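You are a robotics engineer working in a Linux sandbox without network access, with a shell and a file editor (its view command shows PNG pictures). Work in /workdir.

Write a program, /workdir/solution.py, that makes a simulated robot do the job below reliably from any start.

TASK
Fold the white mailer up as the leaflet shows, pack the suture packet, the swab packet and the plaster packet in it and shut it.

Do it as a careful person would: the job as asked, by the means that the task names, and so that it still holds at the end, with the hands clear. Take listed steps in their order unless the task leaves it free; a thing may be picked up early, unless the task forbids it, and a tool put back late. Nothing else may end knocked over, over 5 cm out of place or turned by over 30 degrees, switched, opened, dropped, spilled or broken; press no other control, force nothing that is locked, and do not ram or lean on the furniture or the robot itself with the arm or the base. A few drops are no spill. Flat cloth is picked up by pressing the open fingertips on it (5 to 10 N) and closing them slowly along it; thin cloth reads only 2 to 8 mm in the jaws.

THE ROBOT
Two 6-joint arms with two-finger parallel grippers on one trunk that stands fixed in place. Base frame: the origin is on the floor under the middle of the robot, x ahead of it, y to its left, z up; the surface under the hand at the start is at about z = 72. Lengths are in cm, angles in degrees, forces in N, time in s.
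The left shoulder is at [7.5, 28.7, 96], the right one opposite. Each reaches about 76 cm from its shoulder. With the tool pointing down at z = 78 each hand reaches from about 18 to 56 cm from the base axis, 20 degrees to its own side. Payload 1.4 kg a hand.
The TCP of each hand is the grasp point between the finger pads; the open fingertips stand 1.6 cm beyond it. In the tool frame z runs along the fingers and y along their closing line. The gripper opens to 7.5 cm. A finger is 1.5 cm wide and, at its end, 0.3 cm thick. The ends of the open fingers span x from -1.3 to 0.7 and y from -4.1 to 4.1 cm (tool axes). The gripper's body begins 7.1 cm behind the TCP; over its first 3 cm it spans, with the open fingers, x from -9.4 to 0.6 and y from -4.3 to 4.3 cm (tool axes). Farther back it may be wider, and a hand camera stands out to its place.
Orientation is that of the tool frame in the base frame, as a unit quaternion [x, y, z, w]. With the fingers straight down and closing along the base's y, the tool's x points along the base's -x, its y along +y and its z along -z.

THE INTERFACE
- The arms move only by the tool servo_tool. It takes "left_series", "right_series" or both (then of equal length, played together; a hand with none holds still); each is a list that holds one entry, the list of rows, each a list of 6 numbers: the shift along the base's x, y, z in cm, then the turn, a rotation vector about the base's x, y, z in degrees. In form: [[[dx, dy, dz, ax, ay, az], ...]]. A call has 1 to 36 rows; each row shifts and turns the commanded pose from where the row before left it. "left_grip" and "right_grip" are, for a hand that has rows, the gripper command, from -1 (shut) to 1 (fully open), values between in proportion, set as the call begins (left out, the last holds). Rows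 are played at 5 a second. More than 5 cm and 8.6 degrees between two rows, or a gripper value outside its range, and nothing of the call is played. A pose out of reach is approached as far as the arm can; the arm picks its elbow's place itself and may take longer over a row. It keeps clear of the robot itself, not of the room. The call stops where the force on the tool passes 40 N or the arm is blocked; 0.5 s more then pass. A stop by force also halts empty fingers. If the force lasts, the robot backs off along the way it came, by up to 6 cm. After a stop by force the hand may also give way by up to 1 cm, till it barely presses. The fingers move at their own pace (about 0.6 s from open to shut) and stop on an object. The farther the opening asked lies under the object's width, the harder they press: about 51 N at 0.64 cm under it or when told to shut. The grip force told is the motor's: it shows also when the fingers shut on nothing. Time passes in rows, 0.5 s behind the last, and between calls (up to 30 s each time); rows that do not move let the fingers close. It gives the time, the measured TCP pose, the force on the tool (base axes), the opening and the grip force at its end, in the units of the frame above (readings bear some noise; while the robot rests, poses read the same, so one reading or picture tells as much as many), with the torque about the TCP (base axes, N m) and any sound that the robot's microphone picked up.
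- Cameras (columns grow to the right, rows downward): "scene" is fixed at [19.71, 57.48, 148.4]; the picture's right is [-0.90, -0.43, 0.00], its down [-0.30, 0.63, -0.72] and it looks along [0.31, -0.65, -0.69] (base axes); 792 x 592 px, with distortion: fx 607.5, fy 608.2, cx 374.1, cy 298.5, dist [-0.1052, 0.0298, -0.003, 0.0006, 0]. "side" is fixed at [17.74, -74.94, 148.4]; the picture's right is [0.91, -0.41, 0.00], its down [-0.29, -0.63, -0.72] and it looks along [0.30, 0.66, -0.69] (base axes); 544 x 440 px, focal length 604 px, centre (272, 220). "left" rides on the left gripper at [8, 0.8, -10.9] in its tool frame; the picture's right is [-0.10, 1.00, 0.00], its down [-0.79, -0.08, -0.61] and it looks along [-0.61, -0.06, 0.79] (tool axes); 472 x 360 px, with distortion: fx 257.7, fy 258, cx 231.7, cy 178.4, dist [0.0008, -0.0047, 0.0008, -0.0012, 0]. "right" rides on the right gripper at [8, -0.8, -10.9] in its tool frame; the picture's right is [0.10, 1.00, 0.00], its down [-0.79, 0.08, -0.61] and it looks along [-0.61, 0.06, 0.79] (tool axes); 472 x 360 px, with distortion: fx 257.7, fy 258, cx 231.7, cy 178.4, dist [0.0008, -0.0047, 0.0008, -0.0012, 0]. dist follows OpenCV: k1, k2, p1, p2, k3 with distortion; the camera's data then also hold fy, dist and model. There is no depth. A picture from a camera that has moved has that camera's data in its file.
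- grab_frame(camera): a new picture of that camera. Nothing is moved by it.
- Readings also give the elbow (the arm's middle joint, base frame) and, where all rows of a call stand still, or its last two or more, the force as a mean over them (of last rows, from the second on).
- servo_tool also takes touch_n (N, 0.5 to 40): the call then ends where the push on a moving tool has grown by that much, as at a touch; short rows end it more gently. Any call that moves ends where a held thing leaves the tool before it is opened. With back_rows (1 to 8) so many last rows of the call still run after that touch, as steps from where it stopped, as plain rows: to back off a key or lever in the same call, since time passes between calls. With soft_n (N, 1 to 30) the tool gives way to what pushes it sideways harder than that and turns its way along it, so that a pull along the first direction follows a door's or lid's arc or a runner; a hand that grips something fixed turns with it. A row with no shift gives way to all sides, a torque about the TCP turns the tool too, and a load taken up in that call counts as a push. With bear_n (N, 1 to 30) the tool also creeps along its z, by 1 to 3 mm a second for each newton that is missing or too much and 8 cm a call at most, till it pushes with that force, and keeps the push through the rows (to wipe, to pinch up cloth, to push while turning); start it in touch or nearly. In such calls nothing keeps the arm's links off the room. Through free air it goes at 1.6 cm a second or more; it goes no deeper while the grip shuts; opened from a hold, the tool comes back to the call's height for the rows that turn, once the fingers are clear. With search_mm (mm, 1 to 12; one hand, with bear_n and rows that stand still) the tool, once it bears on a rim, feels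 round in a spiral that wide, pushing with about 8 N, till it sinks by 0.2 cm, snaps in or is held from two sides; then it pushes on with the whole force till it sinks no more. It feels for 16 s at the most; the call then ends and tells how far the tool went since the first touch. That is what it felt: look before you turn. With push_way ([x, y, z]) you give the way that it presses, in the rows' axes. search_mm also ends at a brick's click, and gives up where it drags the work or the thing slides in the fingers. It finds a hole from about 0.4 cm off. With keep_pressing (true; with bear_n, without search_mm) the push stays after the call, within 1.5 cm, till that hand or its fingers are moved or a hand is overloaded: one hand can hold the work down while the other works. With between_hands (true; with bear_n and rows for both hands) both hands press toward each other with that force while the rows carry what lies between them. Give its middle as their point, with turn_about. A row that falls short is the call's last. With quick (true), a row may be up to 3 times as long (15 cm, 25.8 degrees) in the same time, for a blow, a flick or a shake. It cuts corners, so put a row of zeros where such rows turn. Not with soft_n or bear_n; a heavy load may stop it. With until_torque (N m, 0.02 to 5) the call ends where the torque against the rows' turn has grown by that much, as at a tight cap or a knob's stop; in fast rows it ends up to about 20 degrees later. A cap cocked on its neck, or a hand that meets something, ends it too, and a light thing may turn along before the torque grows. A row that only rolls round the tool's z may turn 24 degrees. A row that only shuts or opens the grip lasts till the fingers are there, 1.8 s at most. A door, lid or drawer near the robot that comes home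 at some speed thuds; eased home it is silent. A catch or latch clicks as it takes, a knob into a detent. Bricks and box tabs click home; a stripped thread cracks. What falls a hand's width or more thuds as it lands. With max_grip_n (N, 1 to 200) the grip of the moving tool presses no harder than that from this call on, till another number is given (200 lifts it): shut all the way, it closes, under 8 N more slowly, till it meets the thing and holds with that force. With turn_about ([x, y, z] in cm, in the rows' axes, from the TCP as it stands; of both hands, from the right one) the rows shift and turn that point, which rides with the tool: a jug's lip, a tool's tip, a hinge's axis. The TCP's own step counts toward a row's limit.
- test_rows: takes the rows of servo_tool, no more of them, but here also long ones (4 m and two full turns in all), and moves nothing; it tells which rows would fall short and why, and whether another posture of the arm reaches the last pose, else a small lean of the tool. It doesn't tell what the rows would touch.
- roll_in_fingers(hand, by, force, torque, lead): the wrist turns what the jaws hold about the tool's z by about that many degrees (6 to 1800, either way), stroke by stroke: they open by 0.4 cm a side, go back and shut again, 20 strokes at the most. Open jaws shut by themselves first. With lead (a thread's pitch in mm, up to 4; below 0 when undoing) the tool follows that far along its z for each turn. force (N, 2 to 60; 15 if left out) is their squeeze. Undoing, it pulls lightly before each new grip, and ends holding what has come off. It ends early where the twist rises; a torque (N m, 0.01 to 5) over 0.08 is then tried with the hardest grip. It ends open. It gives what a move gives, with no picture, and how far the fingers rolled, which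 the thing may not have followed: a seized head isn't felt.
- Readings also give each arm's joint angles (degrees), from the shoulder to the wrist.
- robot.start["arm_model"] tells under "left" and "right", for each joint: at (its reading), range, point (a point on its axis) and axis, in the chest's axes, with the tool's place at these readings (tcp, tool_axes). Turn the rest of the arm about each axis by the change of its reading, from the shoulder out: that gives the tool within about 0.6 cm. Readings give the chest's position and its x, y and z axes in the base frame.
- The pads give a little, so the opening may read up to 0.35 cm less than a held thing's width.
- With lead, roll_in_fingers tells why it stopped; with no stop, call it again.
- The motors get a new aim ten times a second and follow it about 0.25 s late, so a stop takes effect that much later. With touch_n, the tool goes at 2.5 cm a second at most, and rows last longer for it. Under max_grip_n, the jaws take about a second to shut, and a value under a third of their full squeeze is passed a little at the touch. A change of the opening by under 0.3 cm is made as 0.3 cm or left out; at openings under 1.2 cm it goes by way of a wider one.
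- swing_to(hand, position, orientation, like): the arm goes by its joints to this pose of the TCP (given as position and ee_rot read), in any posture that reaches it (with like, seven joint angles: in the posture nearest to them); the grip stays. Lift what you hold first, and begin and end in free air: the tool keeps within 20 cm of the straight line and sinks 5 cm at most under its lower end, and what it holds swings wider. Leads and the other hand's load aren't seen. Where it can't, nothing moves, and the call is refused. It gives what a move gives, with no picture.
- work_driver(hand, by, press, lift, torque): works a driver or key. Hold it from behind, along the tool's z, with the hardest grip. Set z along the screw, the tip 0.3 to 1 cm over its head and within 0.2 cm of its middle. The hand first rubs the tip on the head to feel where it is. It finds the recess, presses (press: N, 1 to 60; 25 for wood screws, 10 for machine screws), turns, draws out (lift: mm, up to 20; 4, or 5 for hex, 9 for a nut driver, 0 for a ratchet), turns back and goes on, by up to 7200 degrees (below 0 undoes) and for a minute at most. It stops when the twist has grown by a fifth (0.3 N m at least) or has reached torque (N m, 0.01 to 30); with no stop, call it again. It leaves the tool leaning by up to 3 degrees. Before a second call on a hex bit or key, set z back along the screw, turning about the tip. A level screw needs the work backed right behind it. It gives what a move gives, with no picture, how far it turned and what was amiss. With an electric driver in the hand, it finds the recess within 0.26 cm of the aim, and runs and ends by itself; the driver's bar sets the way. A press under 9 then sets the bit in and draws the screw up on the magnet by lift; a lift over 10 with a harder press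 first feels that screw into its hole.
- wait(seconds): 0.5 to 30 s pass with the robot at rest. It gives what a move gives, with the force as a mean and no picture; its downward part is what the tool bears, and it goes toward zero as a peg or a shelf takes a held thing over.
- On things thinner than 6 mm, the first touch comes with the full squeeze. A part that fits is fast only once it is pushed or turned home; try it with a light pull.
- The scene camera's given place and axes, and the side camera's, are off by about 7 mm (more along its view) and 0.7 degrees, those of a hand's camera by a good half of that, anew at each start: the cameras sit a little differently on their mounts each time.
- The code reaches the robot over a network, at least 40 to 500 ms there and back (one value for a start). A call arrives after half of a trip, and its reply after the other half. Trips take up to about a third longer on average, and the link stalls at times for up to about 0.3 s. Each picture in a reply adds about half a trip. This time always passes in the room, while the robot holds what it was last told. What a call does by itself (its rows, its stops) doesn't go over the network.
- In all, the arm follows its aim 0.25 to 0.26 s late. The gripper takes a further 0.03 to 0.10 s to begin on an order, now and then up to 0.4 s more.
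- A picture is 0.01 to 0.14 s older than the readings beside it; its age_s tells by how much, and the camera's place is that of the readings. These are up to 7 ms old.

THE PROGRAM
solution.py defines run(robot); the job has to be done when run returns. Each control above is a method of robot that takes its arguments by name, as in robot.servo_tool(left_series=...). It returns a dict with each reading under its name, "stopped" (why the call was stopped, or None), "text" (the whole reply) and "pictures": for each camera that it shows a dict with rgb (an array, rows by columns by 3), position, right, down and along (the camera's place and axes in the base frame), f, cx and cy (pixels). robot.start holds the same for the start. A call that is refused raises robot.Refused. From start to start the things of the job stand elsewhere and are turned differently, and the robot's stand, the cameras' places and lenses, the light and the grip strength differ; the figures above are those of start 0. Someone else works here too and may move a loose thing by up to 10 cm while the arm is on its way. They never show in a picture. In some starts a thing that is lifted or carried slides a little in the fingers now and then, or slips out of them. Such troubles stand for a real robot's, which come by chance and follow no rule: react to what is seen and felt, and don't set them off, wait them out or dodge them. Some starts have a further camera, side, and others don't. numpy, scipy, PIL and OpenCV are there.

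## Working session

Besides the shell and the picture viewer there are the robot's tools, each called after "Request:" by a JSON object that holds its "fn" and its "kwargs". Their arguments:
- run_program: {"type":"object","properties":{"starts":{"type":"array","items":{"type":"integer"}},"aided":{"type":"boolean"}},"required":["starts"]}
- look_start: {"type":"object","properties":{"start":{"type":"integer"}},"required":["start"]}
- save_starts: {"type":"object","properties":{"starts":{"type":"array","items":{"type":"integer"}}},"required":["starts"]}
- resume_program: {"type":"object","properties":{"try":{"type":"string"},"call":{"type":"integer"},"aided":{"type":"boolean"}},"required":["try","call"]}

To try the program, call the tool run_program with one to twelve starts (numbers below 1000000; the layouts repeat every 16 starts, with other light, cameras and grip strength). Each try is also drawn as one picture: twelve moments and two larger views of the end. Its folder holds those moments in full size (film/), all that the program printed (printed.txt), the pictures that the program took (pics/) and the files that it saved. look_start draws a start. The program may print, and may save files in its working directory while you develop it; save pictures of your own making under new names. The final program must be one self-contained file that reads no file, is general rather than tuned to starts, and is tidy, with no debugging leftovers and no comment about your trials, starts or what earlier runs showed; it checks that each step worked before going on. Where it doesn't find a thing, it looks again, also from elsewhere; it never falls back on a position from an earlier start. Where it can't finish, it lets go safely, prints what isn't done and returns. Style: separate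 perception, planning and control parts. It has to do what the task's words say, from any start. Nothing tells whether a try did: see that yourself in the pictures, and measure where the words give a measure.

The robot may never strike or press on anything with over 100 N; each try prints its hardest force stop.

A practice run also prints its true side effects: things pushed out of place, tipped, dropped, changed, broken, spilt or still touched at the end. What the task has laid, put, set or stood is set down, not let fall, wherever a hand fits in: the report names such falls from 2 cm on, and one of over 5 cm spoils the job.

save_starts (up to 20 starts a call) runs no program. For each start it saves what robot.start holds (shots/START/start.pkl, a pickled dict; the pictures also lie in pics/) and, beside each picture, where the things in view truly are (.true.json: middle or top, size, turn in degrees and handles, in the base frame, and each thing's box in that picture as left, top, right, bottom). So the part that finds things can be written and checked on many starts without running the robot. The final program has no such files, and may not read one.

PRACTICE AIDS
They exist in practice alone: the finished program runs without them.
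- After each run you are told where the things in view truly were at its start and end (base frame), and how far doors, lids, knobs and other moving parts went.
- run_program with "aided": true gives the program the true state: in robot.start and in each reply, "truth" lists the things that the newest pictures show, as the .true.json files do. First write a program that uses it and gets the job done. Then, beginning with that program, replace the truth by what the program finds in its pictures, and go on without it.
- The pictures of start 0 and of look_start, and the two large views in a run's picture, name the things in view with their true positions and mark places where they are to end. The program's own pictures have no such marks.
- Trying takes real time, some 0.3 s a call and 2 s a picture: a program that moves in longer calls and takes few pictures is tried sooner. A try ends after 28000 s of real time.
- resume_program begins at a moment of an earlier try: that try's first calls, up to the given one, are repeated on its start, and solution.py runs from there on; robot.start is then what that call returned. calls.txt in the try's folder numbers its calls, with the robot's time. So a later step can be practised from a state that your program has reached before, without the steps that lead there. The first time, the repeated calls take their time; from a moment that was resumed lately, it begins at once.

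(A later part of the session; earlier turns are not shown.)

```bash
cd /workdir && cat src/40_plan.py src/50_ctl.py
```

```text
# ======================================================================================
# Planning: waypoints in the mailer's frame
# ======================================================================================

OPEN = 7.5
DOWN = np.array([0, 0, -1.0])
TIP = np.array([-0.3, 0, 1.6])      # the end of the shut fingers in the tool frame
SLOW, STEADY, FAST = 0.4, 1.0, 3.0  # cm a row


@dataclass
class Waypoint:
    side: int
    point: np.ndarray
    turn: np.ndarray
    push: np.ndarray    # the force that the hand is to exert there
    at: np.ndarray      # the point of the hand that is meant, in the tool frame
    pace: float


def raised(goal, height):
    return replace(goal, point=goal.point + [0, 0, height])


def posture(camera, pitch=0.0, roll=0.0):
    """Tool axes of a hand that points down, with its camera toward the azimuth `camera`.

    It leans toward its camera by `pitch`, and toward the azimuth camera + 90 by `roll`.
    """
    return about_z(camera) @ rotation([-roll, 0, 0]) @ rotation([0, pitch, 0]) @ np.diag([1.0, -1, -1])


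def lowest(turn):
    """The point of the shut fingers' end that meets a level surface first."""
    return TIP + [np.clip(-3 * turn[2, 0], -0.5, 0.5), 0, 0]


def fingertip(turn, which, opening):
    """The same for one open finger's pad: +1 is the one toward which a positive roll leans."""
    return lowest(turn) + [0, -which * opening / 2, 0]


class Place:
    """Makes waypoints for one hand in the mailer's frame, mirrored so that v runs to the hand's side."""

    def __init__(self, mailer, side):
        self.mailer, self.side, self.origin = mailer, side, mailer.origin
        self.mirror = np.diag([1.0, side, 1.0])
        self.axes = about_z(mailer.yaw) @ self.mirror

    def __call__(self, point, turn, pace=STEADY, push=(0, 0, 0), at=TIP):
        return Waypoint(self.side, self.origin + self.axes @ point, self.axes @ turn @ self.mirror,
                        self.axes @ push, self.mirror @ at, pace)

    def local(self, point):
        return self.axes.T @ (point - self.origin)

    def behind(self, name, spot, gap, folds):
        """The point `gap` off a panel's outer face, at a spot of the flat blank, if it were folded so."""
        turn, shift = self.mailer.with_folds(folds).panel_frames()[name]
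        return self.local(turn @ self.mirror @ [*spot, -gap] + shift)

    def sweep(self, name, keys, pace=STEADY):
        """Waypoints behind a panel as it folds, through keys (fold, u, v, gap, posture)."""
        way = []
        for (*first, first_turn), (*last, last_turn) in zip(keys, keys[1:]):
            for share in steps(0, 1, 8 / max(abs(last[0] - first[0]), 8))[bool(way):]:
                fold, u, v, gap = first + share * (np.array(last) - first)
                turn = rotation(share * rotvec_of(last_turn @ first_turn.T)) @ first_turn
                point = self.behind(name, (u, v), gap, {name: fold})
                way.append(self(np.maximum(point, [-np.inf, -np.inf, 1.2]), turn, pace))
        return way


def parked(side):
    return Place(Mailer(0, 0, 0), side)((30, 33, 24), posture(170), FAST)


def standby(at):
    """Clear of the mailer however it is folded, with the hand's camera on it."""
    return at((-3, 21, 18), posture(100, 20), FAST)


EDGES_DOWN = posture(270, -50)      # the fingers' slanting edges lie level
EDGE = np.array([-2.4, 0, -0.3])    # a point of these edges


def on_ears(at, walls, share=1.0):
    """Waypoint and opening of fingers that lie on a side's ears, a share of the way to these folds of the walls."""
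    folds, ears = at.mailer.folds, [part(at.side, "front ear"), part(at.side, "back ear")]
    reach = np.interp(folds["front wall"] + folds["back wall"], (120, 150), (3.8, 3.1))
    then = {name: folds[name] + share * (fold - folds[name])
            for name, fold in zip(["front wall", "back wall", *ears], [*walls, 88, 88])}
    front, back = (at.behind(ear, (way * (12.93 - 0.585 * reach), 9 + reach), -CARD / 2, then)
                   for ear, way in zip(ears, (-1, 1)))
    span = back - front
    turn = rotation([0, -np.degrees(np.arctan2(span[2], span[0])), 0]) @ EDGES_DOWN
    return at((front + back) / 2, turn, SLOW, at=EDGE), np.linalg.norm(span) - 1.2


def there_and_back(way):
    return way, [replace(goal, pace=max(goal.pace, 1.2)) for goal in way[-2::-1]]


# The ways of shut fingers that get behind a flap and push it so far over that it springs back to square.

def front_wall_way(at):
    upright, turn = posture(90, 25), posture(90, 25, 20)
    u = -HALF_DEPTH - HEIGHT * cosd(at.mailer.folds["front wall"]) - 1.7
    over = at.sweep("front wall", [(90, -10.3, 0, 0.3, turn), (120, -10.3, 0, 0.3, turn), (152, -10.6, 0, 0.1, upright)])
    return there_and_back([at((u, 14, 13), upright), at((u, 0, 10), upright, FAST), at((u, 0, 2.5), upright),
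                           at((min(u + 3, -7.5), 0, 3), turn), *over, replace(over[-1], push=12 * DOWN)])


def back_wall_way(at):
    now, low, high = at.mailer.folds["back wall"], posture(180, 25, -50), posture(180, 10, -45)
    up = at.sweep("back wall", [(now, 23.3, 16, 2.5, low), (now, 23.3, 6.3, 2.5, low), (now + 10, 23.3, 6.3, 1.2, low),
                                (max(now + 15, 90), 23.3, 6.3, 0.6, high)])
    over = at.sweep("back wall", [(95, 23.3, 6.3, 0.6, high), (122, 21, 6.3, 0.4, posture(140, 0, -30)),
                                  (128, 15, 4, 0.4, posture(100, 15, -15)), (132, 10.8, 2, 0.3, posture(90, 20, -10)),
                                  (152, 10.8, 2, 0.1, posture(90, 20))])
    away = at.sweep("back wall", [(75, 23.3, 6.3, 1, high), (75, 23.3, 17, 1, high)], 1.5)
    return [at((10, 21, 16), low), *up, *over, replace(over[-1], push=12 * DOWN)], [*over[::-1], *away]


def front_ear_way(at):
    name, first = part(at.side, "front ear"), posture(90, 40, 20)
    now = at.mailer.folds[name]
    way = at.sweep(name, [(now, -7.4, 13.2, 2, first), (now + 10, -7.4, 13.2, 0.4, first),
                          (max(now + 15, 90), -7.4, 12.9, 0.5, posture(90, 45, 5)),
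                          (156, -7.4, 12.8, 0.2, posture(90, 35, -5))], 0.8)
    return there_and_back([raised(way[0], 9), *way])


def back_ear_way(at):
    name, first = part(at.side, "back ear"), posture(180, 10, -55)
    now = at.mailer.folds[name]
    start = at.sweep(name, [(now, 7.8, 17, 2, first), (now, 7.8, 12.3, 2, first), (now + 10, 7.8, 12.3, 0.6, first),
                            (max(now + 15, 60), 7.8, 12.3, 0.6, posture(180, 20, -52))], 0.8)
    over = at.sweep(name, [(65, 7.8, 12.3, 0.6, posture(180, 20, -52)), (90, 7.8, 12.3, 0.5, posture(180, 28, -50)),
                           (125, 7.8, 12.3, 0.6, posture(180, 42, -40)), (154, 7.8, 12.3, 0.5, posture(180, 44, -25))], 0.8)
    return [at((2, 21, 12), first), *start, *over], [*there_and_back(over)[1], at((1, 18, 8), first, 2)]


def wing_way(at):
    name, first = part(at.side, "lid wing"), posture(180, 10, -55)
    now = at.mailer.folds[name]
    way = at.sweep(name, [(now, 16.6, 17, 2, first), (now, 16.6, 12.6, 2, first), (now + 10, 16.6, 12.6, 0.6, first),
                          (max(now + 15, 90), 16.6, 12.6, 0.5, posture(180, 28, -55)),
                          (145, 16.6, 12.6, 0.6, posture(180, 42, -50))], 0.8)
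    return there_and_back([at((2, 21, 14), first), *way])


def tuck_way(at):
    now, first = at.mailer.folds["tuck flap"], posture(180, 10, -45)
    way = at.sweep("tuck flap", [(now, 26.6, 12, 2, first), (now, 26.6, 4.5, 2, first), (now + 10, 26.6, 4.5, 0.5, first),
                                 (max(now + 15, 90), 26.6, 4.5, 0.4, posture(180, 20, -45)),
                                 (150, 26.6, 4.5, 0.4, posture(180, 40, -40))])
    return there_and_back([at((4, 18, 23), first), *way])


def nudge_way(at, name):
    """Brings the front or back wall upright again after its ears were folded, which lowers the ears."""
    u, gap, turn = (-10.3, 1.2, posture(90, 25, 20)) if name == "front wall" else (15, 2.2, posture(180, 0, -50))
    now = at.mailer.folds[name]
    way = at.sweep(name, [(now, u, 16, gap, turn), (now, u, 6, gap, turn), (98, u, 6, 0, turn)])
    return there_and_back([raised(way[0], 5), *way])
# ======================================================================================
# Control
# ======================================================================================

class Hand:
    """Turns waypoints into poses to command, feeding friction, sag and the wanted push forward."""

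    def __init__(self, start, side):
        self.side, self.name = side, SIDE_NAME[side]
        self.arm = Arm(start, side)
        self.read(start)
        self.forget_plan()

    def read(self, reply):
        self.joints = np.array(reply[f"{self.name}_joint angles"])[JOINTS]
        self.read_pose = (np.array(reply[f"{self.name}_position"]),
                          Rotation.from_quat(reply[f"{self.name}_ee_rot"]).as_matrix())
        self.opening = reply[f"{self.name}_opening"]
        self.squeeze = reply[f"{self.name}_grasp_force"]
        self.force = np.array(reply[f"{self.name}_wrist_force"])

    def forget_plan(self):
        """Starts afresh from the readings."""
        self.planned, self.moving, self.push, self.load = self.joints, np.zeros(6), np.zeros(3), np.zeros(6)
        self.command = self.read_pose

    def pose(self):
        return self.arm.true_pose(self.joints - FLEX * self.load, self.moving)

    def point(self, at=TIP):
        tcp, turn = self.pose()
        return tcp + turn @ at

    def command_for(self, q, at=TIP, push=np.zeros(3)):
        self.moving = np.clip(self.moving + 4 * (q - self.planned) / FRICTION_LAG, -1, 1)
        self.planned, self.push = q, push
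        tcp, tool = self.arm.pose(q)
        self.load = self.arm.torques(q, tcp + tool @ at, push)
        aim = (q + (FRICTION_LAG + BACKLASH) * self.moving - SAG * self.arm.weight_torques(q)
               + (np.degrees(1 / STIFFNESS) + FLEX) * self.load)
        return self.arm.pose(np.clip(aim, self.arm.limits[0] + 0.5, self.arm.limits[1] - 0.5))

    def joints_for(self, point, turn, at):
        q = self.arm.readings_for(point, turn, self.planned, at)
        if q is None:
            self.forget_plan()
            raise Trouble(f"the {self.name} hand can't reach {np.round(point)}")
        return q

    def commands_through(self, waypoints):
        commands = []
        for goal in waypoints:
            tcp, turn = self.arm.true_pose(self.planned, 0)
            point, push = tcp + turn @ goal.at, self.push
            twist = rotvec_of(goal.turn @ turn.T)
            count = int(max(np.linalg.norm(goal.point - point) / goal.pace,
                            np.linalg.norm(twist) / min(7.5, 4 * goal.pace),
                            np.linalg.norm(goal.push - push) / 6)) + 1
            for share in np.arange(1, count + 1) / count:
                q = self.joints_for(point + share * (goal.point - point), rotation(twist * share) @ turn, goal.at)
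                commands.append(self.command_for(q, goal.at, push + share * (goal.push - push)))
        return commands

    def commands_by_joints(self, goal):
        """The way to a waypoint along a straight line in the joints' angles."""
        first, last = self.planned, self.joints_for(goal.point, goal.turn, goal.at)
        count = int((np.abs(last - first) / [4, 4, 5, 6, 6, 8]).max()) + 1
        return [self.command_for(first + share * (last - first)) for share in np.arange(1, count + 1) / count]

    def step_to(self, command):
        step = np.r_[command[0] - self.command[0], rotvec_of(command[1] @ self.command[1].T)]
        self.command = command
        return step

    def trim(self, gain=0.6):
        """In free air: makes up for the distance between the planned pose and the one read."""
        wanted, wanted_turn = self.arm.pose(self.planned + BACKLASH * self.moving)
        position, turn = self.arm.pose(self.joints)
        self.command = (self.command[0] + gain * (position - wanted),
                        rotation(gain * rotvec_of(turn @ wanted_turn.T)) @ self.command[1])


class Crew:
    """The two hands and the cameras."""

    def __init__(self, robot):
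        self.robot = robot
        self.hands = {side: Hand(robot.start, side) for side in (LEFT, RIGHT)}
        self.sounds = []

    def take(self, reply):
        """Notes a reply. Tells the row in which a call ended because something slipped from the fingers."""
        for hand in self.hands.values():
            hand.read(reply)
        self.sounds += [value for key, value in reply.items() if "sound" in key and value]
        stopped = reply["stopped"] or ""
        slipped = re.search(r"row (\d+).*left the tool", stopped)
        if not slipped and (stopped or any("out of reach" in key for key in reply)):
            for hand in self.hands.values():
                hand.forget_plan()
            raise Trouble(stopped or "a hand fell short of its pose")
        return int(slipped[1]) if slipped else None

    def play(self, commands, openings=None, rest=1, **options):
        """Plays commands ({side: poses}) together, with the grippers set to `openings` ({side: cm})."""
        openings = openings or {}
        hands = [self.hands[side] for side in {*commands, *openings}]
        own = [commands.get(hand.side) or [hand.command] for hand in hands]
        queue = [[poses[min(index, len(poses) - 1)] for poses in own] for index in range(max(map(len, own)) + rest)]
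        for side, opening in openings.items():
            options[f"{SIDE_NAME[side]}_grip"] = float(np.clip(2 * opening / OPEN - 1, -1, 1))
        while queue:
            rows, taken = [], []
            while queue and len(rows) < 30:
                step = np.array([hand.step_to(pose) for hand, pose in zip(hands, queue[0])])
                parts = int((np.linalg.norm(step.reshape(-1, 2, 3), axis=2) / [4.9, 8.5]).max()) + 1
                rows += [step / parts] * parts
                taken += [None] * (parts - 1) + [queue.pop(0)]
            series = {f"{hand.name}_series": [np.array(rows)[:, index].tolist()] for index, hand in enumerate(hands)}
            slipped_in = self.take(self.robot.servo_tool(**series, **options))
            if slipped_in:
                queue[:0] = filter(None, taken[slipped_in - 1:])
                resting = {side: [hand.command] for side, hand in self.hands.items() if hand not in hands}
                for hand in self.hands.values():    # a stop takes both hands' commands back to where they are
                    hand.command = hand.read_pose
                if resting:
                    self.play(resting, rest=0)

    def follow(self, *waypoints, openings=None, **options):
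        """Leads each hand through its own waypoints, both at once."""
        sides = {goal.side for goal in waypoints}
        self.play({side: self.hands[side].commands_through([goal for goal in waypoints if goal.side == side])
                   for side in sides}, openings, **options)

    def approach(self, *waypoints, **options):
        """Follows waypoints through free air and trims what is left over at the last."""
        self.follow(*waypoints, **options)
        for side in {goal.side for goal in waypoints}:
            self.hands[side].trim()

    def swing(self, *waypoints, openings=None):
        """Takes each hand through its waypoints by the joints, in free air."""
        commands = {}
        for goal in waypoints:
            commands.setdefault(goal.side, []).extend(self.hands[goal.side].commands_by_joints(goal))
        self.play(commands, openings, rest=2)
        for side in commands:
            self.hands[side].trim(0.4)

    def grip(self, side, opening, force=200, rest=4):
        self.play({}, {side: opening}, rest=rest, max_grip_n=force)
        return self.hands[side].opening

    def wait(self, seconds):
        self.take(self.robot.wait(seconds=seconds))

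    def look(self, camera):
        """A view from a fixed camera (by name) or from a hand's (by side)."""
        name = SIDE_NAME.get(camera, camera)
        view = View(self.robot.grab_frame(camera=name)["pictures"][name])
        if camera in self.hands:
            hand = self.hands[camera]
            view.read_pose, view.joints, view.moving = hand.read_pose, hand.joints, hand.moving
            view.position, view.axes = hand.arm.true_camera(view)
        return view
```

```bash
cd /workdir && cat src/60_job.py dev/hooks.py dev/e1.py dev/e4.py build.py
```

```text
# ======================================================================================
# The job
# ======================================================================================

class Job:
    def __init__(self, robot):
        self.crew = Crew(robot)
        self.mailer, self.pins = None, {}

    def place(self, side):
        return Place(self.mailer, side)

    def pinch_fold(self, side, crease, camera, way, length, now, tilt=48, pitch=(0, 0), most_inset=2.0, bite=19):
        """Straddles a flap, one finger on the card inside its crease and one behind its edge, and rolls it up."""
        crew, at, hand = self.crew, self.place(side), self.crew.hands[side]
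        inward = way * about_z(camera)[:, 1]
        inset = np.clip(OPEN - 0.45 - length * cosd(now) - CARD * sind(now), 0, most_inset)
        root, flat = np.array([*crease, CARD]) + inset * inward, now < 5

        def pressing(share, opening, force=24, pace=STEADY, dip=0):
            turn = posture(camera, np.interp(share, (0, 1), pitch), way * (share * tilt - dip))
            return at(root, turn, pace, force * DOWN, fingertip(turn, way, opening))

        first = pressing(0, OPEN, 0, SLOW, dip=4 if flat else -1)
        crew.swing(raised(first, 8), openings={side: OPEN})
        crew.approach(raised(first, 1.5))
        crew.follow(first, replace(first, push=24 * DOWN))
        root[:2] = at.local(hand.point(first.at))[:2]
        crew.follow(pressing(0, OPEN - 0.6, pace=0.1, dip=4 if flat else -1), openings={side: 0}, max_grip_n=bite if flat else 9, rest=3)
        if now < 20:
            crew.follow(pressing(0.5, hand.opening - 0.3), pressing(1, hand.opening - 0.8, 16))
        else:
            for share in (0.17, 0.33, 0.5, 0.67, 0.83, 1, 1, 1, 1, 1):
                narrower = max(hand.opening - 0.9, 0)
                crew.follow(pressing(share, max(hand.opening - 0.5, 0), 24 - 8 * share), openings={side: narrower}, max_grip_n=12)
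        held = hand.squeeze > 3
        for share, force in ((0.9, 5), (0.7, 2), (0.4, 0)):
            wider = min(hand.opening + 2, OPEN)
            crew.follow(pressing(share, wider, force, 2), openings={side: wider}, max_grip_n=200)
            root += 0.3 * inward
        crew.follow(raised(pressing(0.2, OPEN, 0), 1.5), raised(pressing(0.1, OPEN, 0, 2), 9), openings={side: OPEN})
        return held

    def stand_by(self, *sides):
        self.crew.swing(*(standby(self.place(side)) for side in sides), openings=dict.fromkeys(sides, OPEN))

    def pin(self, side, point, turn, force=20, opening=0):
        """Holds the mailer down with the fingertips."""
        crew, at = self.crew, self.place(side)
        goal = at(point, turn, SLOW, at=lowest(turn))
        crew.swing(raised(goal, 12), openings={side: opening})
        crew.approach(replace(raised(goal, 1.5), pace=STEADY))
        crew.follow(goal, replace(goal, push=force * DOWN))
        self.pins[side] = point, turn, goal.at, force

    def unpin(self, side):
        _, turn, corner, _ = self.pins.pop(side)
        at = self.place(side)
        goal = at(at.local(self.crew.hands[side].point(corner)), turn, SLOW, at=corner)
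        self.crew.follow(goal, raised(goal, 1.5), replace(raised(goal, 12), pace=FAST))
        self.stand_by(side)

    def push_along(self, there, back):
        side = there[0].side
        self.crew.swing(there[0], openings={side: 0})
        self.crew.follow(*there, rest=4)
        self.crew.follow(*back)
        self.stand_by(side)

    def drag(self, side, goal):
        """Slides the mailer to a goal (x, y, yaw) with the hand that pins it."""
        point, turn, corner, force = self.pins[side]
        start = np.array([self.mailer.x, self.mailer.y, self.mailer.yaw])
        way, poses = [], start + np.outer(steps(0, 1, 0.1), goal - start)
        for before, after in zip(poses, poses[1:]):
            first, at = (Place(Mailer(*pose), side) for pose in (before, after))
            step = point - at.local(first(point, turn).point)
            way.append(at(point, turn, 0.8, 8 * DOWN + 3 * step / (np.linalg.norm(step) + 0.05), corner))
        self.crew.follow(*way, at(point, turn, push=3 * DOWN, at=corner))
        self.mailer = replace(self.mailer, x=goal[0], y=goal[1], yaw=goal[2])

    def calibrate(self, side):
        crew, views = self.crew, []
        at = Place(Mailer(np.clip(self.mailer.x, 37, 44), np.clip(self.mailer.y, -9, 9), 0), side)
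        for point, turn in (((0, 14, 10), posture(180, 10)), ((0, 12, 10), posture(180, 10, 35)),
                            ((-6, 8, 10), posture(90, 25, -30)), ((-4, 8, 10), posture(150, 25, -25)),
                            ((10, 13, 11), posture(180, 10, -50)), ((6, 10, 10), posture(90, 30, 35)),
                            ((0, 16, 10), posture(90, 35))):
            crew.swing(at(point, turn), openings={side: OPEN})
            views.append(crew.look(side))
        crew.swing(parked(side))
        return calibrate_arm(crew.hands[side].arm, views, self.mailer)

    def hold_upright(self, side, force=10):
        """Presses the edges of the open fingers on both ears and draws them together, which squares both walls."""
        crew, at, hand = self.crew, self.place(side), self.crew.hands[side]
        aims = np.full(2, 90.0)
        first, opening = on_ears(at, aims, 0)
        crew.swing(at((-4, 19, 16), posture(180, 10, -30)), at((-2, 14, 11), EDGES_DOWN), openings={side: opening})
        crew.approach(replace(raised(first, 1.2), pace=STEADY))
        crew.follow(first, replace(first, push=0.7 * force * DOWN))
        higher = np.clip(hand.point(EDGE)[2] - first.point[2], -0.5, 0.5)
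        for share in (0.33, 0.67, 1, 1, 1, 1):
            goal, opening = on_ears(at, aims, share)
            crew.follow(replace(raised(goal, higher), push=force * DOWN), openings={side: opening}, max_grip_n=15)
            if share == 1:
                self.survey(side)
                short = 88 - np.array([self.mailer.folds["front wall"], self.mailer.folds["back wall"]])
                if np.abs(short).max() < 2.5:
                    return True
                aims += np.clip(short, -6, 6)
        return False

    def let_go_of_ears(self, side):
        at, hand = self.place(side), self.crew.hands[side]
        goal = at(at.local(hand.point(EDGE)), EDGES_DOWN, SLOW, at=EDGE)
        self.crew.follow(goal, replace(raised(goal, 3), pace=STEADY), at((-2, 14, 11), EDGES_DOWN, 2))
        self.crew.swing(at((-4, 19, 16), posture(180, 10, -30)))
        self.stand_by(side)

    def side_wall(self, side, pitch=28, u=-1.5):
        crew, at, hand = self.crew, self.place(side), self.crew.hands[side]
        outer, top, inner = (part(side, name) for name in ("outer wall", "wall top", "inner wall"))
        now, bent = self.mailer.folds[outer], self.mailer.folds[top] + self.mailer.folds[inner]

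        def pushing(rise, bend, lever, gap, lean, opening=0):
            turn = posture(180, pitch, -lean)
            point = at.behind(inner, (u, 16.3 + lever), gap, {outer: rise, top: bend / 3, inner: 2 * bend / 3})
            return at(np.maximum(point, [-np.inf, -np.inf, 0.9]), turn, at=fingertip(turn, 1, opening))

        def astride(v, z, force=0):
            return at((u, v, z), posture(180, pitch), 0.7, force * DOWN)

        if now < 30:
            first = pushing(now, bent, 8.5, 2.2, 55)
            crew.swing(raised(first, 6), openings={side: 0})
            crew.approach(raised(first, 1.5))
            crew.follow(first, pushing(now, bent, 5, 1.5, 55), pushing(now + 8, bent + 10, 4, 0.6, 55),
                        pushing(max(now + 15, 35), bent + 5, 2, 0.5, 52), pushing(max(now + 20, 65), bent, 1, 0.3, 42))
        else:
            crew.swing(pushing(now, bent, 1, 5, 42), openings={side: 0})
            crew.follow(pushing(now, bent, 1, 1.5, 42), pushing(max(now + 8, 65), bent, 1, 0.3, 42))
        crew.follow(pushing(68, bent, 1, 0.3, 36, 3.5), openings={side: 3.5})
        crew.follow(pushing(75, bent, 1, 0.3, 30, 7), openings={side: 7})
        crew.follow(pushing(90, bent, 1, 0.1, 28, 7), pushing(90, bent + 15, 3, 0.1, 25, 7),
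                    pushing(90, max(bent + 15, 60), 4.3, 0.1, 22, 7),
                    pushing(90, max(bent + 15, 78), 4.5, 0.1, 18, 7), pushing(90, max(bent + 15, 95), 4.5, 0, 12, 7))
        crew.follow(pushing(88, 118, 4.5, 0, 6, 5.8), openings={side: 5.8})
        crew.follow(astride(7.5, 3.2), openings={side: 5}, max_grip_n=12)
        crew.follow(astride(7.8, 2), openings={side: 4.2})
        crew.follow(astride(8.3, 1.3), openings={side: 3.2})
        crew.follow(astride(8.7, 1.3), openings={side: 2}, max_grip_n=30)
        for _ in range(4):
            crew.follow(astride(9, 1.4), openings={side: 0}, max_grip_n=45, rest=4)
            if hand.opening < 1.15:
                break
            crew.follow(astride(9, 1.4, 10), astride(9, 1.7))
        closed = hand.opening < 1.15
        crew.grip(side, 0, 10, rest=2)
        crew.follow(astride(9, 1.2, 24), rest=2)
        crew.follow(astride(9, 1.4))
        for opening, v in ((3.5, 8.7), (5.5, 8.5), (OPEN, 8.5)):
            crew.follow(astride(v, 2.8), openings={side: opening}, max_grip_n=200)
        crew.follow(astride(8.5, 7), astride(9, 11), replace(astride(14, 14), pace=FAST))
        self.stand_by(side)
        return closed

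    def slide(self, side, goal):
        """Takes the standing front wall between the fingers and slides the mailer to a goal (x, y, yaw)."""
        crew, at = self.crew, self.place(side)
        point = at.behind("front wall", (-9.6, 3), -CARD / 2, {})
        turn = posture(90, 15, 90 - self.mailer.folds["front wall"])
        crew.swing(at(point + [0, 3, 9], turn), openings={side: 5})
        crew.approach(at(point + [0, 0, 4], turn, 2), at(point, turn))
        crew.grip(side, 0, 25)
        start = np.array([self.mailer.x, self.mailer.y, self.mailer.yaw])
        crew.follow(*(Place(Mailer(*start + share * (goal - start)), side)(point, turn) for share in steps(0, 1, 0.2)))
        self.mailer = replace(self.mailer, x=goal[0], y=goal[1], yaw=goal[2])
        crew.grip(side, 5, rest=2)
        crew.follow(self.place(side)(point + [0, 0, 4], turn), self.place(side)(point + [0, 3, 9], turn, FAST))

# ---------------------------------------------------------------- development hooks
import sys,os,inspect,copy; sys.path.insert(0,'/workdir/dev')
import ck
np.set_printoptions(precision=1,suppress=True,linewidth=200)
def short(n): return n.replace('white mailer ','').replace('right ','R').replace('left ','L').replace(' wall','').replace('wall ','').replace('front ear','fe').replace('back ear','be').replace('lid wing','wing').replace(' flap','').replace('outer','out').replace('inner','in')
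_rtj=Hand.command_for
def _spy_rtj(self,q,at=TIP,push=np.zeros(3)): self.at=at; return _rtj(self,q,at,push)
Hand.command_for=_spy_rtj
_look=Crew.look
def _spy_look(self,camera):
    v=_look(self,camera); s=self.robot
    if isinstance(s,Spy):
        w=copy.copy(v); w.rgb=cv2.imencode('.png',np.ascontiguousarray(v.rgb))[1]; w.grey=w.blocked=None
        ck.dump((s.n,camera,w,s.true_mailer() if s.truth else None,s.job.mailer,{k:t for k,t in s.truth.items() if 'packet' in k}),s.views,globals())
    return v
Crew.look=_spy_look
class Spy:
    def __init__(s,robot):
        s.robot=robot; s.Refused=robot.Refused; s.start=robot.start; s.n=0; s.log=open('log.txt','w'); s.views=open('views.pkl','wb'); s.truth={}; s.shown={}; s.job=None
        s.resumed=robot.start.get('t',1)>0; s.note(s.start)
        if s.resumed:
            run,n=open('/workdir/dev/resume.txt').read().split(); s.n=int(n)
            s.old,s.truth,s.start,s.extra=ck.load(open(f'/workdir/runs/{run}/ck_{n}.pkl','rb'),globals(),s)
    def mark(s,label='',extra=None):
        ck.dump((s.job,s.truth,dict(s.start,pictures={}),extra),open(f'ck_{s.n}.pkl','wb'),globals(),s); s.say(s.n,'MARK',label)
    def note(s,r):
        for t in r.get('truth') or []: s.truth[t['name']]=t
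    def true_mailer(s):
        m=s.truth['white mailer']; f=dict(s.job.mailer.folds) if s.job.mailer else dict.fromkeys(CREASES,0.)
        f.update({n:s.truth['white mailer '+n]['now'] for n in CREASES if 'white mailer '+n in s.truth})
        return Mailer(*m['centre'][:2],wrapped(m['yaw']+90),f)
    def say(s,*a): print(*a,file=s.log,flush=True)
    def __getattr__(s,name):
        def call(**a):
            s.n+=1; r=getattr(s.robot,name)(**a); s.note(r); who=[f.function for f in inspect.stack(0)[1:7] if f.function not in('play','take','<listcomp>','run','_spy_look')][:2]; txt=''
            if 'white mailer' in s.truth:
                m=s.true_mailer(); ch={n:v for n,v in m.folds.items() if abs(v-s.shown.get(n,0))>2}; s.shown.update(ch); tilt=s.truth['white mailer']['tilt']
                txt=f"box {m.x:.1f} {m.y:.1f} {m.yaw:.0f}{' T%d'%tilt if tilt>1 else ''} | "+' '.join(f'{short(n)}={v:.0f}' for n,v in ch.items())
            else: m=s.job.mailer
            for side,h in s.job.crew.hands.items():
                if h.name+'_series' in a and m:
                    h.read(r); P=Place(m,side)
                    at=getattr(h,'at',TIP); at=at if abs(at[1])<.01 else np.array([at[0],np.sign(at[1])*h.opening/2,at[2]])
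                    txt+=f" | {h.name[0]} {P.local(h.point(at))} F{np.round(P.axes.T@-h.force).astype(int)} op{h.opening:.1f}"+(f" g{h.squeeze:.0f}" if h.squeeze>1 and h.opening>.05 else '')
            s.say(f"{s.n} t{r.get('t',0):.0f} {'<'.join(who)}",txt,*[f'{k}:{v}' for k,v in r.items() if not k.startswith(('left_','right_','chest','left joints','right joints','stopped in')) and k not in('text','t','truth','pictures','taken') and v]); return r
        return call
def dev_job(robot):
    spy=Spy(robot); job=spy.job=Job(spy)
    if spy.resumed:
        crew=job.crew; job.__dict__.update(spy.old.__dict__); crew.__dict__.update(job.crew.__dict__); job.crew=crew
    return spy,job
def run(robot):
    spy,job=dev_job(robot); crew=job.crew; P=job.place
    def locate(*sides):
        if sides: job.stand_by(*sides)
        for side in sides: crew.look(side)
        job.mailer=spy.true_mailer(); return job.mailer.folds
    def push(side,way,*a): job.push_along(*way(P(side),*a)); locate(side)
    SP=(0,18,.3),posture(90,38),22,7.5; FP=(-1,3.6,.3),posture(90,30,8),15
    try:
        locate(); crew.swing(parked(1),parked(-1))
        for side in(1,-1): spy.say('cal',job.calibrate(side),crew.hands[side].arm.errors)
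        job.pin(1,(0,0,.3),posture(180),10,7.5); job.drag(1,np.array([36,0,0.])); job.unpin(1); F=locate(1,-1)
        for side in(1,-1):
            for k in range(3):
                now=F[part(side,'inner wall')]+F[part(side,'wall top')]
                if now>15: break
                job.pinch_fold(side,(0,16.3),180,1,6.2,now,48,(5,10),most_inset=.6,bite=12); F=locate(side)
        for k in range(5):
            now=F['front wall']
            if now>42: break
            job.pinch_fold(1,(-5.4,5.5),90,-1,6.3,now,48,(0,20)); F=locate(1)
        job.pin(-1,*SP); F=locate(); push(1,front_wall_way); F=locate()
        for k in range(4):
            now=F['back wall']
            if now>8: break
            job.pinch_fold(1,(5.4,10.8),90,1,6.0,now,42); F=locate(1)
        push(1,back_wall_way); job.unpin(-1); locate(1,-1)
        job.slide(1,np.array([41,0,0.])); locate(1,-1)
        for side in(1,-1):
            job.pin(-side,*SP); locate(); push(side,front_ear_way); push(side,back_ear_way)
            if side<0: push(side,nudge_way,'front wall'); push(side,nudge_way,'back wall')
            job.unpin(-side); locate(1,-1)
        for side in(1,-1):
            job.pin(-side,*FP); locate(); job.side_wall(side); job.unpin(-side); locate(1,-1)
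    except Trouble as e: print('TROUBLE',e)
def run(robot):
    spy,job=dev_job(robot); crew=job.crew; P=job.place
    def locate(*sides):
        if sides: job.stand_by(*sides)
        for side in sides: crew.look(side)
        crew.look('scene')
        job.mailer=spy.true_mailer(); spy.mark(); return job.mailer.folds
    def push(side,way,*a): job.push_along(*way(P(side),*a)); locate(side)
    SP=(0,18,.3),posture(90,38),22,7.5; FP=(-1,3.6,.3),posture(90,30,8),15
    try:
        def survey(_,side): crew.look(side); crew.look(-side); job.mailer=spy.true_mailer()
        Job.survey=survey
        job.unpin(1); locate(1,-1)
        for k in range(3):
            if job.hold_upright(1): break
            job.let_go_of_ears(1); locate(1)
        spy.mark('held')
        ok=job.side_wall(-1); crew.look(-1); crew.look(1); job.let_go_of_ears(1); locate(1,-1)
        if job.mailer.folds['right outer wall']>80:
            crew.sounds=[]
            job.pin(-1,*FP); locate(); job.side_wall(1); job.unpin(-1); locate(1,-1)
    except Trouble as e: print('TROUBLE',e)
"""python3 build.py [experiment.py]: solution.py from src/ (with the dev hooks and an experiment if given)."""
import glob,sys
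s=''.join(open(f).read().rstrip('\n')+'\n\n\n' for f in sorted(glob.glob('/workdir/src/[0-9]*.py'))).rstrip('\n')+'\n'
if len(sys.argv)>1: s+=open('/workdir/dev/hooks.py').read()+'\n'+open(sys.argv[1]).read()
open('/workdir/solution.py','w').write(s)
```

```bash
cd /workdir && cat dev/sim.py dev/st.sh dev/lg.sh dev/ck.py dev/load.py dev/mos.py; ls runs | tail -12; ls tmp | head -80
```

```text
"""Own MuJoCo stand-in of robot + mailer, for designing moves. Sim(start, mailer) acts as `robot`."""
import mujoco, pickle, copy
from load import *
import geo
from scipy.spatial.transform import Rotation as Rot
ST=pickle.load(open('/workdir/shots/10/start.pkl','rb'))
def f(v): return ' '.join(f'{x:.5f}' for x in np.ravel(v))
def short(n): return n.replace('white mailer ','').replace('right ','R').replace('left ','L').replace(' wall','').replace('wall ','').replace('front ear','fe').replace('back ear','be').replace('lid wing','wing').replace(' flap','').replace('outer','out').replace('inner','in')
def clen(n): return {'front':18.2,'back':18.2,'lid':16.7,'tuck':15.8,'fe':5.5,'be':5.5,'out':10.8,'top':10.3,'in':10.3,'wing':9.5}[short(n).lstrip('LR')]
PACK={'suture':(9.5,4.8),'swab':(7,5.4),'plaster':(8.5,4.2)}
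class Sim:
    class Refused(Exception): pass
    def __init__(s,mailer,q0=None,packets={},mu=1.3,lag=.5):
        s.arm={h:Arm(ST,g) for h,g in(('left',1),('right',-1))}; A='';B='';ACT='';EQ=''; s.verts={}
        def mesh(name,v,extra):
            nonlocal A
            A+=f'<mesh name="{name}" vertex="{f(v/100)}"/>'; s.verts[name]=v
            return f'<geom name="{name}" type="mesh" mesh="{name}" {extra}/>'
        for h,a in s.arm.items():
            P=geo.arm_parts(geo.KIN[h],h,a.home,0); on={1:['upper'],2:['fore','elbow'],3:['j4','l4','j5'],4:[],5:['plate','motor','crank','bar','cam']}
            ex=f'contype="2" conaffinity="0" priority="1" mass="0.001" condim="3" friction="{mu}"'
            for i in range(6):
                B+=f'<body name="{h}{i}" gravcomp="1"><inertial pos="{f(a.points[i]/100)}" mass=".05" diaginertia=".001 .001 .001"/><joint name="{h}{i}" pos="{f(a.points[i]/100)}" axis="{f(a.axes[i])}" armature="{STIFFNESS[i]*.002}" damping="{STIFFNESS[i]*.08}" frictionloss="{STIFFNESS[i]*np.radians(FRICTION_LAG[i])*lag}" solreffriction=".004 1" solimpfriction=".99 .999 .001"/>'
                for k in on.get(i,[]): B+=mesh(f'{h[0]}.{k}',P[k],ex)
                ACT+=f'<position name="{h}{i}" joint="{h}{i}" kp="{STIFFNESS[i]}"/>'
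            for sg,n in((1,'fa'),(-1,'fb')):
                B+=f'<body name="{h}{n}" gravcomp="1"><inertial pos="{f(a.tcp/100)}" mass=".03" diaginertia="1e-5 1e-5 1e-5"/><joint name="{h}{n}" type="slide" axis="{f(sg*a.tool[:,1])}" range="0 .0375" armature=".3" damping="20"/>'+''.join(mesh(f'{h[0]}.{n}{j}',P[f'{n}{j}'],ex) for j in range(4))+'</body>'
            B+='</body>'*6; ACT+=f'<position name="{h}g" joint="{h}fa" kp="16000" kv="100" forcerange="-100 100"/>'; EQ+=f'<joint joint1="{h}fa" joint2="{h}fb" solref=".004 1" solimp=".99 .999 .001"/>'
        def panel(n):
            p=PANELS[n]; o=p.outline
            x=f'<body name="{short(n)}">'+('<freejoint name="box"/>' if n=='floor' else f'<joint name="{short(n)}" pos="{f([p.crease[0]/100,p.crease[1]/100,.0015])}" axis="{f([*p.axis,0])}" range="-30 154" armature="2e-5" damping="{clen(n)*3e-4}" stiffness=".5" frictionloss=".001" solreffriction=".004 1" solimpfriction=".99 .999 .001"/>')
            ex='contype="1" conaffinity="3" density="150" friction=".45" condim="3"'
            if short(n) in('Lin','Rin'): o=o-[0,.08]*np.sign(o)*(np.abs(o)>20)
            if len(o)==4 and 'inner' not in n:
                lo,hi=o.min(0),o.max(0); s.verts[short(n)]=np.array([[*a,z] for a in o for z in(0,.3)])
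                x+=f'<geom name="{short(n)}" type="box" pos="{f([*(lo+hi)/200,.0015])}" size="{f([*(hi-lo)/200,.0015])}" {ex}/>'
            else: x+=mesh(short(n),np.array([[*a,z] for a in o for z in(0,.3)]),ex)
            return x+''.join(panel(c) for c in CREASES if PANELS[c].parent==n)+'</body>'
        B+=panel('floor')
        for n,(x,y,yaw) in packets.items():
            L,W=PACK[n]; s.verts[n]=geo.boxv([-L/2,L/2],[-W/2,W/2],[-.8,.8]); B+=f'<body name="{n}" pos="{x/100} {y/100} .728" euler="0 0 {yaw}"><freejoint/><geom name="{n}" type="box" size="{L/200} {W/200} .008" mass=".015" contype="1" conaffinity="3" friction=".5"/></body>'
        s.m=m=mujoco.MjModel.from_xml_string(f'<mujoco><option timestep=".002" integrator="implicitfast" cone="elliptic" impratio="20"/><default><geom solref=".004 1" solimp=".97 .999 .0005"/></default><asset>{A}</asset><worldbody><geom name="table" type="plane" pos="0 0 .72" size="2 2 .1" contype="1" conaffinity="3" friction=".45"/>{B}</worldbody><actuator>{ACT}</actuator><equality>{EQ}</equality></mujoco>')
        s.d=d=mujoco.MjData(m); adr=lambda n:m.joint(n).qposadr[0]
        s.ja={h:[adr(f'{h}{i}') for i in range(6)] for h in s.arm}; s.ca=np.array([adr(short(n)) for n in CREASES]); s.cj=np.array([m.joint(short(n)).id for n in CREASES]); s.ba=adr('box')
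        s.My=np.array([clen(n)*.007 for n in CREASES]); s.rest=np.array([mailer.folds[n] for n in CREASES],float); s.top=np.where(s.rest>0,np.minimum(s.rest/.68+23,154),10.); s.locked=set()
        d.qpos[s.ca]=np.radians(s.rest); d.qpos[s.ba:s.ba+7]=[*mailer.origin/100,cosd(mailer.yaw/2),0,0,sind(mailer.yaw/2)]
        s.q={};s.cmd={};s.g={};s.gt={}
        for h,g in(('left',1),('right',-1)):
            w=parked(g); a=s.arm[h]; s.q[h]=a.solve(w.point,w.turn,np.array(ST[h+'_joint angles'])[JOINTS],TIP,a.limits); s.cmd[h]=a.pose(s.q[h]); s.g[h]=s.gt[h]=7.5
            d.qpos[s.ja[h]]=np.radians(s.q[h]-a.home); d.qpos[adr(h+'fa')]=d.qpos[adr(h+'fb')]=.0375
        s.n=0; s.film=[]; s.touch={}; s.guard=[]; s.tick(); s.start=dict(ST,**s.reply())
    def mailer(s):
        p=s.d.qpos[s.ba:s.ba+7]; R=Rot.from_quat(p[[4,5,6,3]]).as_matrix(); s.tilt=np.degrees(np.arccos(min(1,R[2,2])))
        return Mailer(p[0]*100,p[1]*100,np.degrees(np.arctan2(R[1,0],R[0,0])),dict(zip(CREASES,np.degrees(s.d.qpos[s.ca]))))
    def tick(s):
        m,d=s.m,s.d; th=np.degrees(d.qpos[s.ca]); s.rest+=.68*np.maximum(th-s.top,0)*(th>25)+.1*np.maximum(th-s.top,0)*(th<=25); s.top=np.maximum(s.top,th)
        k=s.My/np.radians(np.maximum(s.top-s.rest,10)); rest=s.rest.copy(); m.dof_frictionloss[m.jnt_dofadr[s.cj]]=s.My*.07
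        for side in(1,-1):
            i=[CREASES.index(part(side,n)) for n in('outer wall','wall top','inner wall')]
            if side not in s.locked and abs(th[i[0]]-90)<7 and abs(th[i].sum()-270)<6: s.locked.add(side); s.sound='click'
            if side in s.locked: k[i]=3; rest[i]=90
        m.jnt_stiffness[s.cj]=k; m.qpos_spring[s.ca]=np.radians(rest)
        for h,a in s.arm.items():
            i=m.actuator(h+'0').id; d.ctrl[i:i+6]=np.radians(s.q[h]-a.home); s.g[h]+=np.clip(s.gt[h]-s.g[h],-.2,.2); d.ctrl[i+6]=s.g[h]/200-(.003 if s.g[h]<.01 else 0)
        mujoco.mj_step(m,d,10)
    def note(s):
        m,d=s.m,s.d; F=np.zeros(6); tot={}
        for i,c in enumerate(d.contact):
            a,b=sorted(m.geom(g).name for g in c.geom); 
            if '.' in b: a,b=b,a
            if '.' in a or s.all and 'table' not in(a,b):
                mujoco.mj_contactForce(m,d,i,F); tot[a+'>'+b]=tot.get(a+'>'+b,0)+np.linalg.norm(F[:3])
        for k,v in tot.items():
            if v>.05: s.touch[k]=max(s.touch.get(k,0),v)
        s.film.append((s.n,d.qpos.copy()))
        if s.watch and len(s.film)%s.every==0:
            M=s.mailer(); t=' '.join(f'{k}:{v:.1f}' for k,v in tot.items() if v>.05 and k[0] in s.who)
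            if t: print('    ',s.n,f'{M.x:.1f} {M.yaw:.1f} T{s.tilt:.0f}',' '.join(f'{short(n)}={v:.0f}' for n,v in M.folds.items() if short(n) in s.watch),t)
    watch=(); every=2; who='l'
    all=False; check=True; avoid=()
    def reply(s,**more):
        r=dict(stopped=None,t=s.d.time,pictures={},**more)
        if getattr(s,'sound',None): r['sound']=s.sound; s.sound=None
        for h,a in s.arm.items():
            q=np.degrees(s.d.qpos[s.ja[h]])+a.home; p,R=a.pose(q)
            r.update({h+'_position':p,h+'_ee_rot':Rot.from_matrix(R).as_quat(),h+'_joint angles':np.insert(q,2,0),h+'_opening':round(s.d.joint(h+'fa').qpos[0]*200,2),h+'_wrist_force':np.zeros(3),h+'_grasp_force':max(0,-s.d.actuator(h+'g').force[0]/2)})
        return r
    def servo_tool(s,max_grip_n=None,**a):
        s.n+=1; s.touch={}; s.guard=[]; H=[h for h in s.arm if h+'_series' in a]; n=len(a[H[0]+'_series'][0]); worst=[(9,),(9,),(9,)]; more={}
        for h in H:
            if h+'_grip' in a: s.gt[h]=(a[h+'_grip']+1)*3.75
            if max_grip_n: s.m.actuator(h+'g').forcerange=np.array([-2,2])*min(max_grip_n,51)
        for i in range(n):
            q0=dict(s.q); q1=dict(s.q)
            for h in H:
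                r=np.array(a[h+'_series'][0][i]); s.cmd[h]=s.cmd[h][0]+r[:3],rotation(r[3:])@s.cmd[h][1]
                q=s.arm[h].solve(*s.cmd[h],s.q[h],np.zeros(3),s.arm[h].limits+[[-2],[2]])
                if q is None: more['out of reach']=1
                else: q1[h]=q
            for t in np.arange(1,11)/10: s.q={h:q0[h]+t*(q1[h]-q0[h]) for h in q0}; s.tick()
            s.note()
            if s.check and (i%3==0 or i==n-1):
                A={h:geo.arm_parts(geo.KIN[h],h,s.q[h],s.g[h]) for h in s.q}
                worst[0]=min(worst[0],geo.nearest(A['left'],A['right'],3),key=lambda x:x[0])
                for h in H: worst[1]=min(worst[1],geo.nearest({k:v for k,v in A[h].items() if k!='upper'},{'beam':geo.BEAM},3),key=lambda x:x[0])
                if s.avoid:
                    B={n:s.verts[n]@s.d.xmat[s.m.geom(n).bodyid[0]].reshape(3,3).T+s.d.xpos[s.m.geom(n).bodyid[0]]*100 for n in s.avoid}
                    for h in H: worst[2]=min(worst[2],geo.nearest({k:v for k,v in A[h].items() if k!='upper'},B,3),key=lambda x:x[0])
        s.guard=[f'GUARD {w[0]:.1f} {w[1]} {w[2]}' for w in worst if w[0]<2.5]
        for _ in range(25): s.tick()
        s.note(); return s.reply(**more)
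    def wait(s,seconds):
        s.n+=1; s.touch={}; s.guard=[]
        for _ in range(int(seconds*50)): s.tick()
        s.note(); return s.reply()
    def picture(s,qpos,eye,at=(0,0,6),f=620,W=400,H=310):
        m=s.m; d=mujoco.MjData(m); d.qpos[:]=qpos; mujoco.mj_kinematics(m,d); parts=[]; c=np.r_[qpos[s.ba:s.ba+2]*100,72]
        for n,v in s.verts.items():
            if n[2:] in('upper','elbow','fore'): continue
            b=m.geom(n).bodyid[0]; col=(200,140,110) if n[:2]=='l.' else (110,180,110) if n[:2]=='r.' else (170,220,255) if n[1:] in('fe','be','wing') else (255,230,200) if n[1:] in('in','top') else (60,60,230) if n in PACK else (250,250,250)
            parts.append((v@d.xmat[b].reshape(3,3).T+d.xpos[b]*100,col))
        return geo.draw(geo.vcam(c+eye,c+at,f,W,H),parts)
    def strip(s,first=0,last=10**9,k=8,eye=(-42,8,34),cols=4,**kw):
        fr=[x for x in s.film if first<=x[0]<=last]; ims=[]
        for i in np.linspace(0,len(fr)-1,k).astype(int):
            im=s.picture(fr[i][1],np.array(eye),**kw); cv2.putText(im,str(fr[i][0]),(4,16),0,.5,(0,0,255),1); ims.append(im)
        cv2.imwrite('/workdir/tmp/m.png',np.vstack([np.hstack(ims[i:i+cols]) for i in range(0,k,cols)]))
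def folds(**k): return {n:k.get(short(n),k.get(short(n).lstrip('LR').replace('in','inn') if short(n)[1:]=='in' else short(n).lstrip('LR'),0.)) for n in CREASES}
def make(mailer,verbose=True,noise=0,seed=0,lag=.5,**kw):
    "a Job on a fresh sim, located by the truth"
    import load
    load.SAG[:]=0; load.FLEX[:]=0; load.BACKLASH[:]=0
    sim=Sim(mailer,lag=1,**kw); job=Job(sim); rng=np.random.default_rng(seed); last={}
    def locate(*a,**k):
        m=sim.mailer(); e=rng.normal(size=3)*noise*[.5,.5,2]; job.mailer=Mailer(m.x+e[0],m.y+e[1],m.yaw+e[2],{n:v+rng.normal()*noise*8 for n,v in m.folds.items()})
    for hand in job.crew.hands.values(): hand.arm.errors[12:15]=rng.normal(size=3)*noise; hand.arm.errors[3:6]=rng.normal(size=3)*noise
    job.locate=locate; locate(); take=job.crew.take
    def logged(r):
        m=sim.mailer(); ch={n:v for n,v in m.folds.items() if abs(v-last.get(n,mailer.folds[n]))>2}; last.update(ch)
        if verbose and (ch or sim.touch or sim.guard): print(f"{sim.n} t{r['t']:.0f} box {m.x:.1f} {m.y:.1f} {m.yaw:.1f}{' TILT%.0f'%sim.tilt if sim.tilt>2 else ''} |",' '.join(f'{short(n)}={v:.0f}' for n,v in ch.items()),'|',' '.join(f'{k}:{v:.1f}' for k,v in sim.touch.items()),*sim.guard,r.get('sound',''))
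        return take(r)
    job.crew.take=logged
    return sim,job

def step(sim,job,label,fn,ok=()):
    "runs fn; prints the state after it, and the hand contacts (max force), those of other parts than fingers marked"
    T={}; G={}; take=job.crew.take; m0=sim.mailer(); top=dict(m0.folds); tilt=[0]; n0=sim.n+1; S=[]
    def logged(r):
        for k,v in sim.touch.items():
            a,b=k.split('>'); k=(a[0] if a[2:4] in('fa','fb') else '!'+a if '.' in a else a)+'>'+b
            if v>T.get(k,(0,))[0]: T[k]=(v,sim.n)
        for g in sim.guard: _,d,*w=g.split(); w='-'.join(w); G[w]=min(G.get(w,(9,)),(float(d),sim.n))
        m=sim.mailer(); tilt[0]=max(tilt[0],sim.tilt); S.extend([r['sound']] if r.get('sound') else []); return take(r)
    job.crew.take=logged; f0=len(sim.film); job.locate()
    try: fn()
    except Trouble as e: print('  TROUBLE',e)
    job.crew.take=take; m=sim.mailer(); Q=np.degrees([q[sim.ca] for _,q in sim.film[f0:]]).reshape(-1,len(CREASES))
    ch=[f'{short(n)}={m.folds[n]:.0f}({lo:.0f}..{hi:.0f})' for n,lo,hi in zip(CREASES,Q.min(0),Q.max(0)) if hi-lo>6] if len(Q) else []
    print(f"{label} [{n0}-{sim.n}] t{sim.d.time:.0f} box {m.x:.1f} {m.y:.1f} {m.yaw:.0f}{' T%d'%tilt[0] if tilt[0]>2 else ''}",*ch,'|',*[f'{k}:{v:.0f}@{n}' for k,(v,n) in T.items() if k not in ok and v>.3],*[f'G:{k}={d}@{n}' for k,(d,n) in G.items()],*S)
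#!/bin/bash
# st.sh first [last]: only the calls in which the mailer changed, without hand details
/workdir/dev/lg.sh $1 $2 | awk -F'|' '{split($1,a," "); b=a[5]" "a[6]" "a[7]; d=(a[5]-x)^2+(a[6]-y)^2+(a[7]-w)^2/9; f=($2 ~ /=/)?$2:""; s=""; if(match($0,/(sound|stopped|TROUBLE).*/)) s=substr($0,RSTART,90); if(f!=""||d>.8||s!=""){ sub(/<.*/,"",a[3]); printf "%s %s%s%s%s; ",a[1],(a[3]!=p?a[3]" ":""),(d>.8?"["b"]":""),f,s; p=a[3]; if(d>.8){x=a[5];y=a[6];w=a[7]}}} END{print ""}' | sed 's/ \+/ /g; s/ ;/;/g'
#!/bin/bash
# lg.sh first [last] : log of the newest run
d=${RUN:-$(ls -td /workdir/runs/*/ | head -1)}
awk -v a=${1:-0} -v b=${2:-9999} '($1>=a && $1<=b) || $1 !~ /^[0-9]/' $d/log.txt | grep -v "look<\|swing<locate\|swing<calib\|^cal " | sed 's/follow<//; s/ \+/ /g; s/\[ /[/g; s/ \]/]/g; s/| |/|/' | cut -c1-260
"""checkpoints: pickles whose classes are looked up by name in a given namespace"""
import pickle,types
def dump(obj,f,ns,spy=None):
    class P(pickle.Pickler):
        def persistent_id(s,o):
            if spy is not None and o is spy: return 'spy'
            if isinstance(o,(type,types.FunctionType)) and ns.get(o.__name__) is o and o.__module__==ns.get('__name__'): return o.__name__
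    P(f,4).dump(obj); f.flush()
def load(f,ns,spy=None):
    class U(pickle.Unpickler):
        def persistent_load(s,n): return spy if n=='spy' else ns[n]
    return U(f).load()
def load_all(path,ns):
    out=[]
    with open(path,'rb') as f:
        while True:
            try: out.append(load(f,ns))
            except EOFError: return out
"""exec the src parts into one namespace for offline tests"""
import glob,sys
sys.path.insert(0,'/workdir/dev')
for _f in sorted(glob.glob('/workdir/src/[0-9]*.py')): exec(compile(open(_f).read(),_f,'exec'),globals())
np.set_printoptions(precision=2,suppress=True,linewidth=200)
def overlay(view,mailer,span=3,k=2):
    im=cv2.resize(view.rgb[:,:,::-1],None,fx=k,fy=k,interpolation=cv2.INTER_CUBIC); o=Outline(view,mailer); off,f=o.match(span)
    for p,a,b in zip(o.pixels,off,f): cv2.circle(im,tuple(np.int32(((p+.5)*k-.5)*16)),20,(0,200,0) if b and abs(a)<1.3 else (0,0,255),-1,16,4)
    return im
import sys,cv2,numpy as np,os
def mosaic(files,out,cols=3,w=520):
    ims=[]
    for f in files:
        im=cv2.imread(f) if isinstance(f,str) else f
        im=cv2.resize(im,(w,int(w*0.76)),interpolation=cv2.INTER_CUBIC if im.shape[1]<w else cv2.INTER_AREA)
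        if isinstance(f,str): cv2.putText(im,os.path.basename(f)[:-4],(4,16),0,0.5,(0,0,255),1)
        ims.append(im)
    while len(ims)%cols: ims.append(ims[0]*0)
    cv2.imwrite(out,np.vstack([np.hstack(ims[i:i+cols]) for i in range(0,len(ims),cols)]))
if __name__=='__main__':
    mosaic(sys.argv[3:],'/workdir/tmp/m.png',int(sys.argv[1]),int(sys.argv[2]))
032_start3
033_start3
034_start3
035_start3
036_start3
037_start3
038_start3
039_start3
040_start3
041_start3
042_start3
043_start3
caldata.pkl
calposes.pkl
guard_in.pkl
k1.py
leaf.png
log.txt
m.png
m0.png
m1.png
m2.png
m3.png
mkck.py
s1.py
src_ctx4
src_ctx5
t1.py
t2.py
t3.py
t4.py
```

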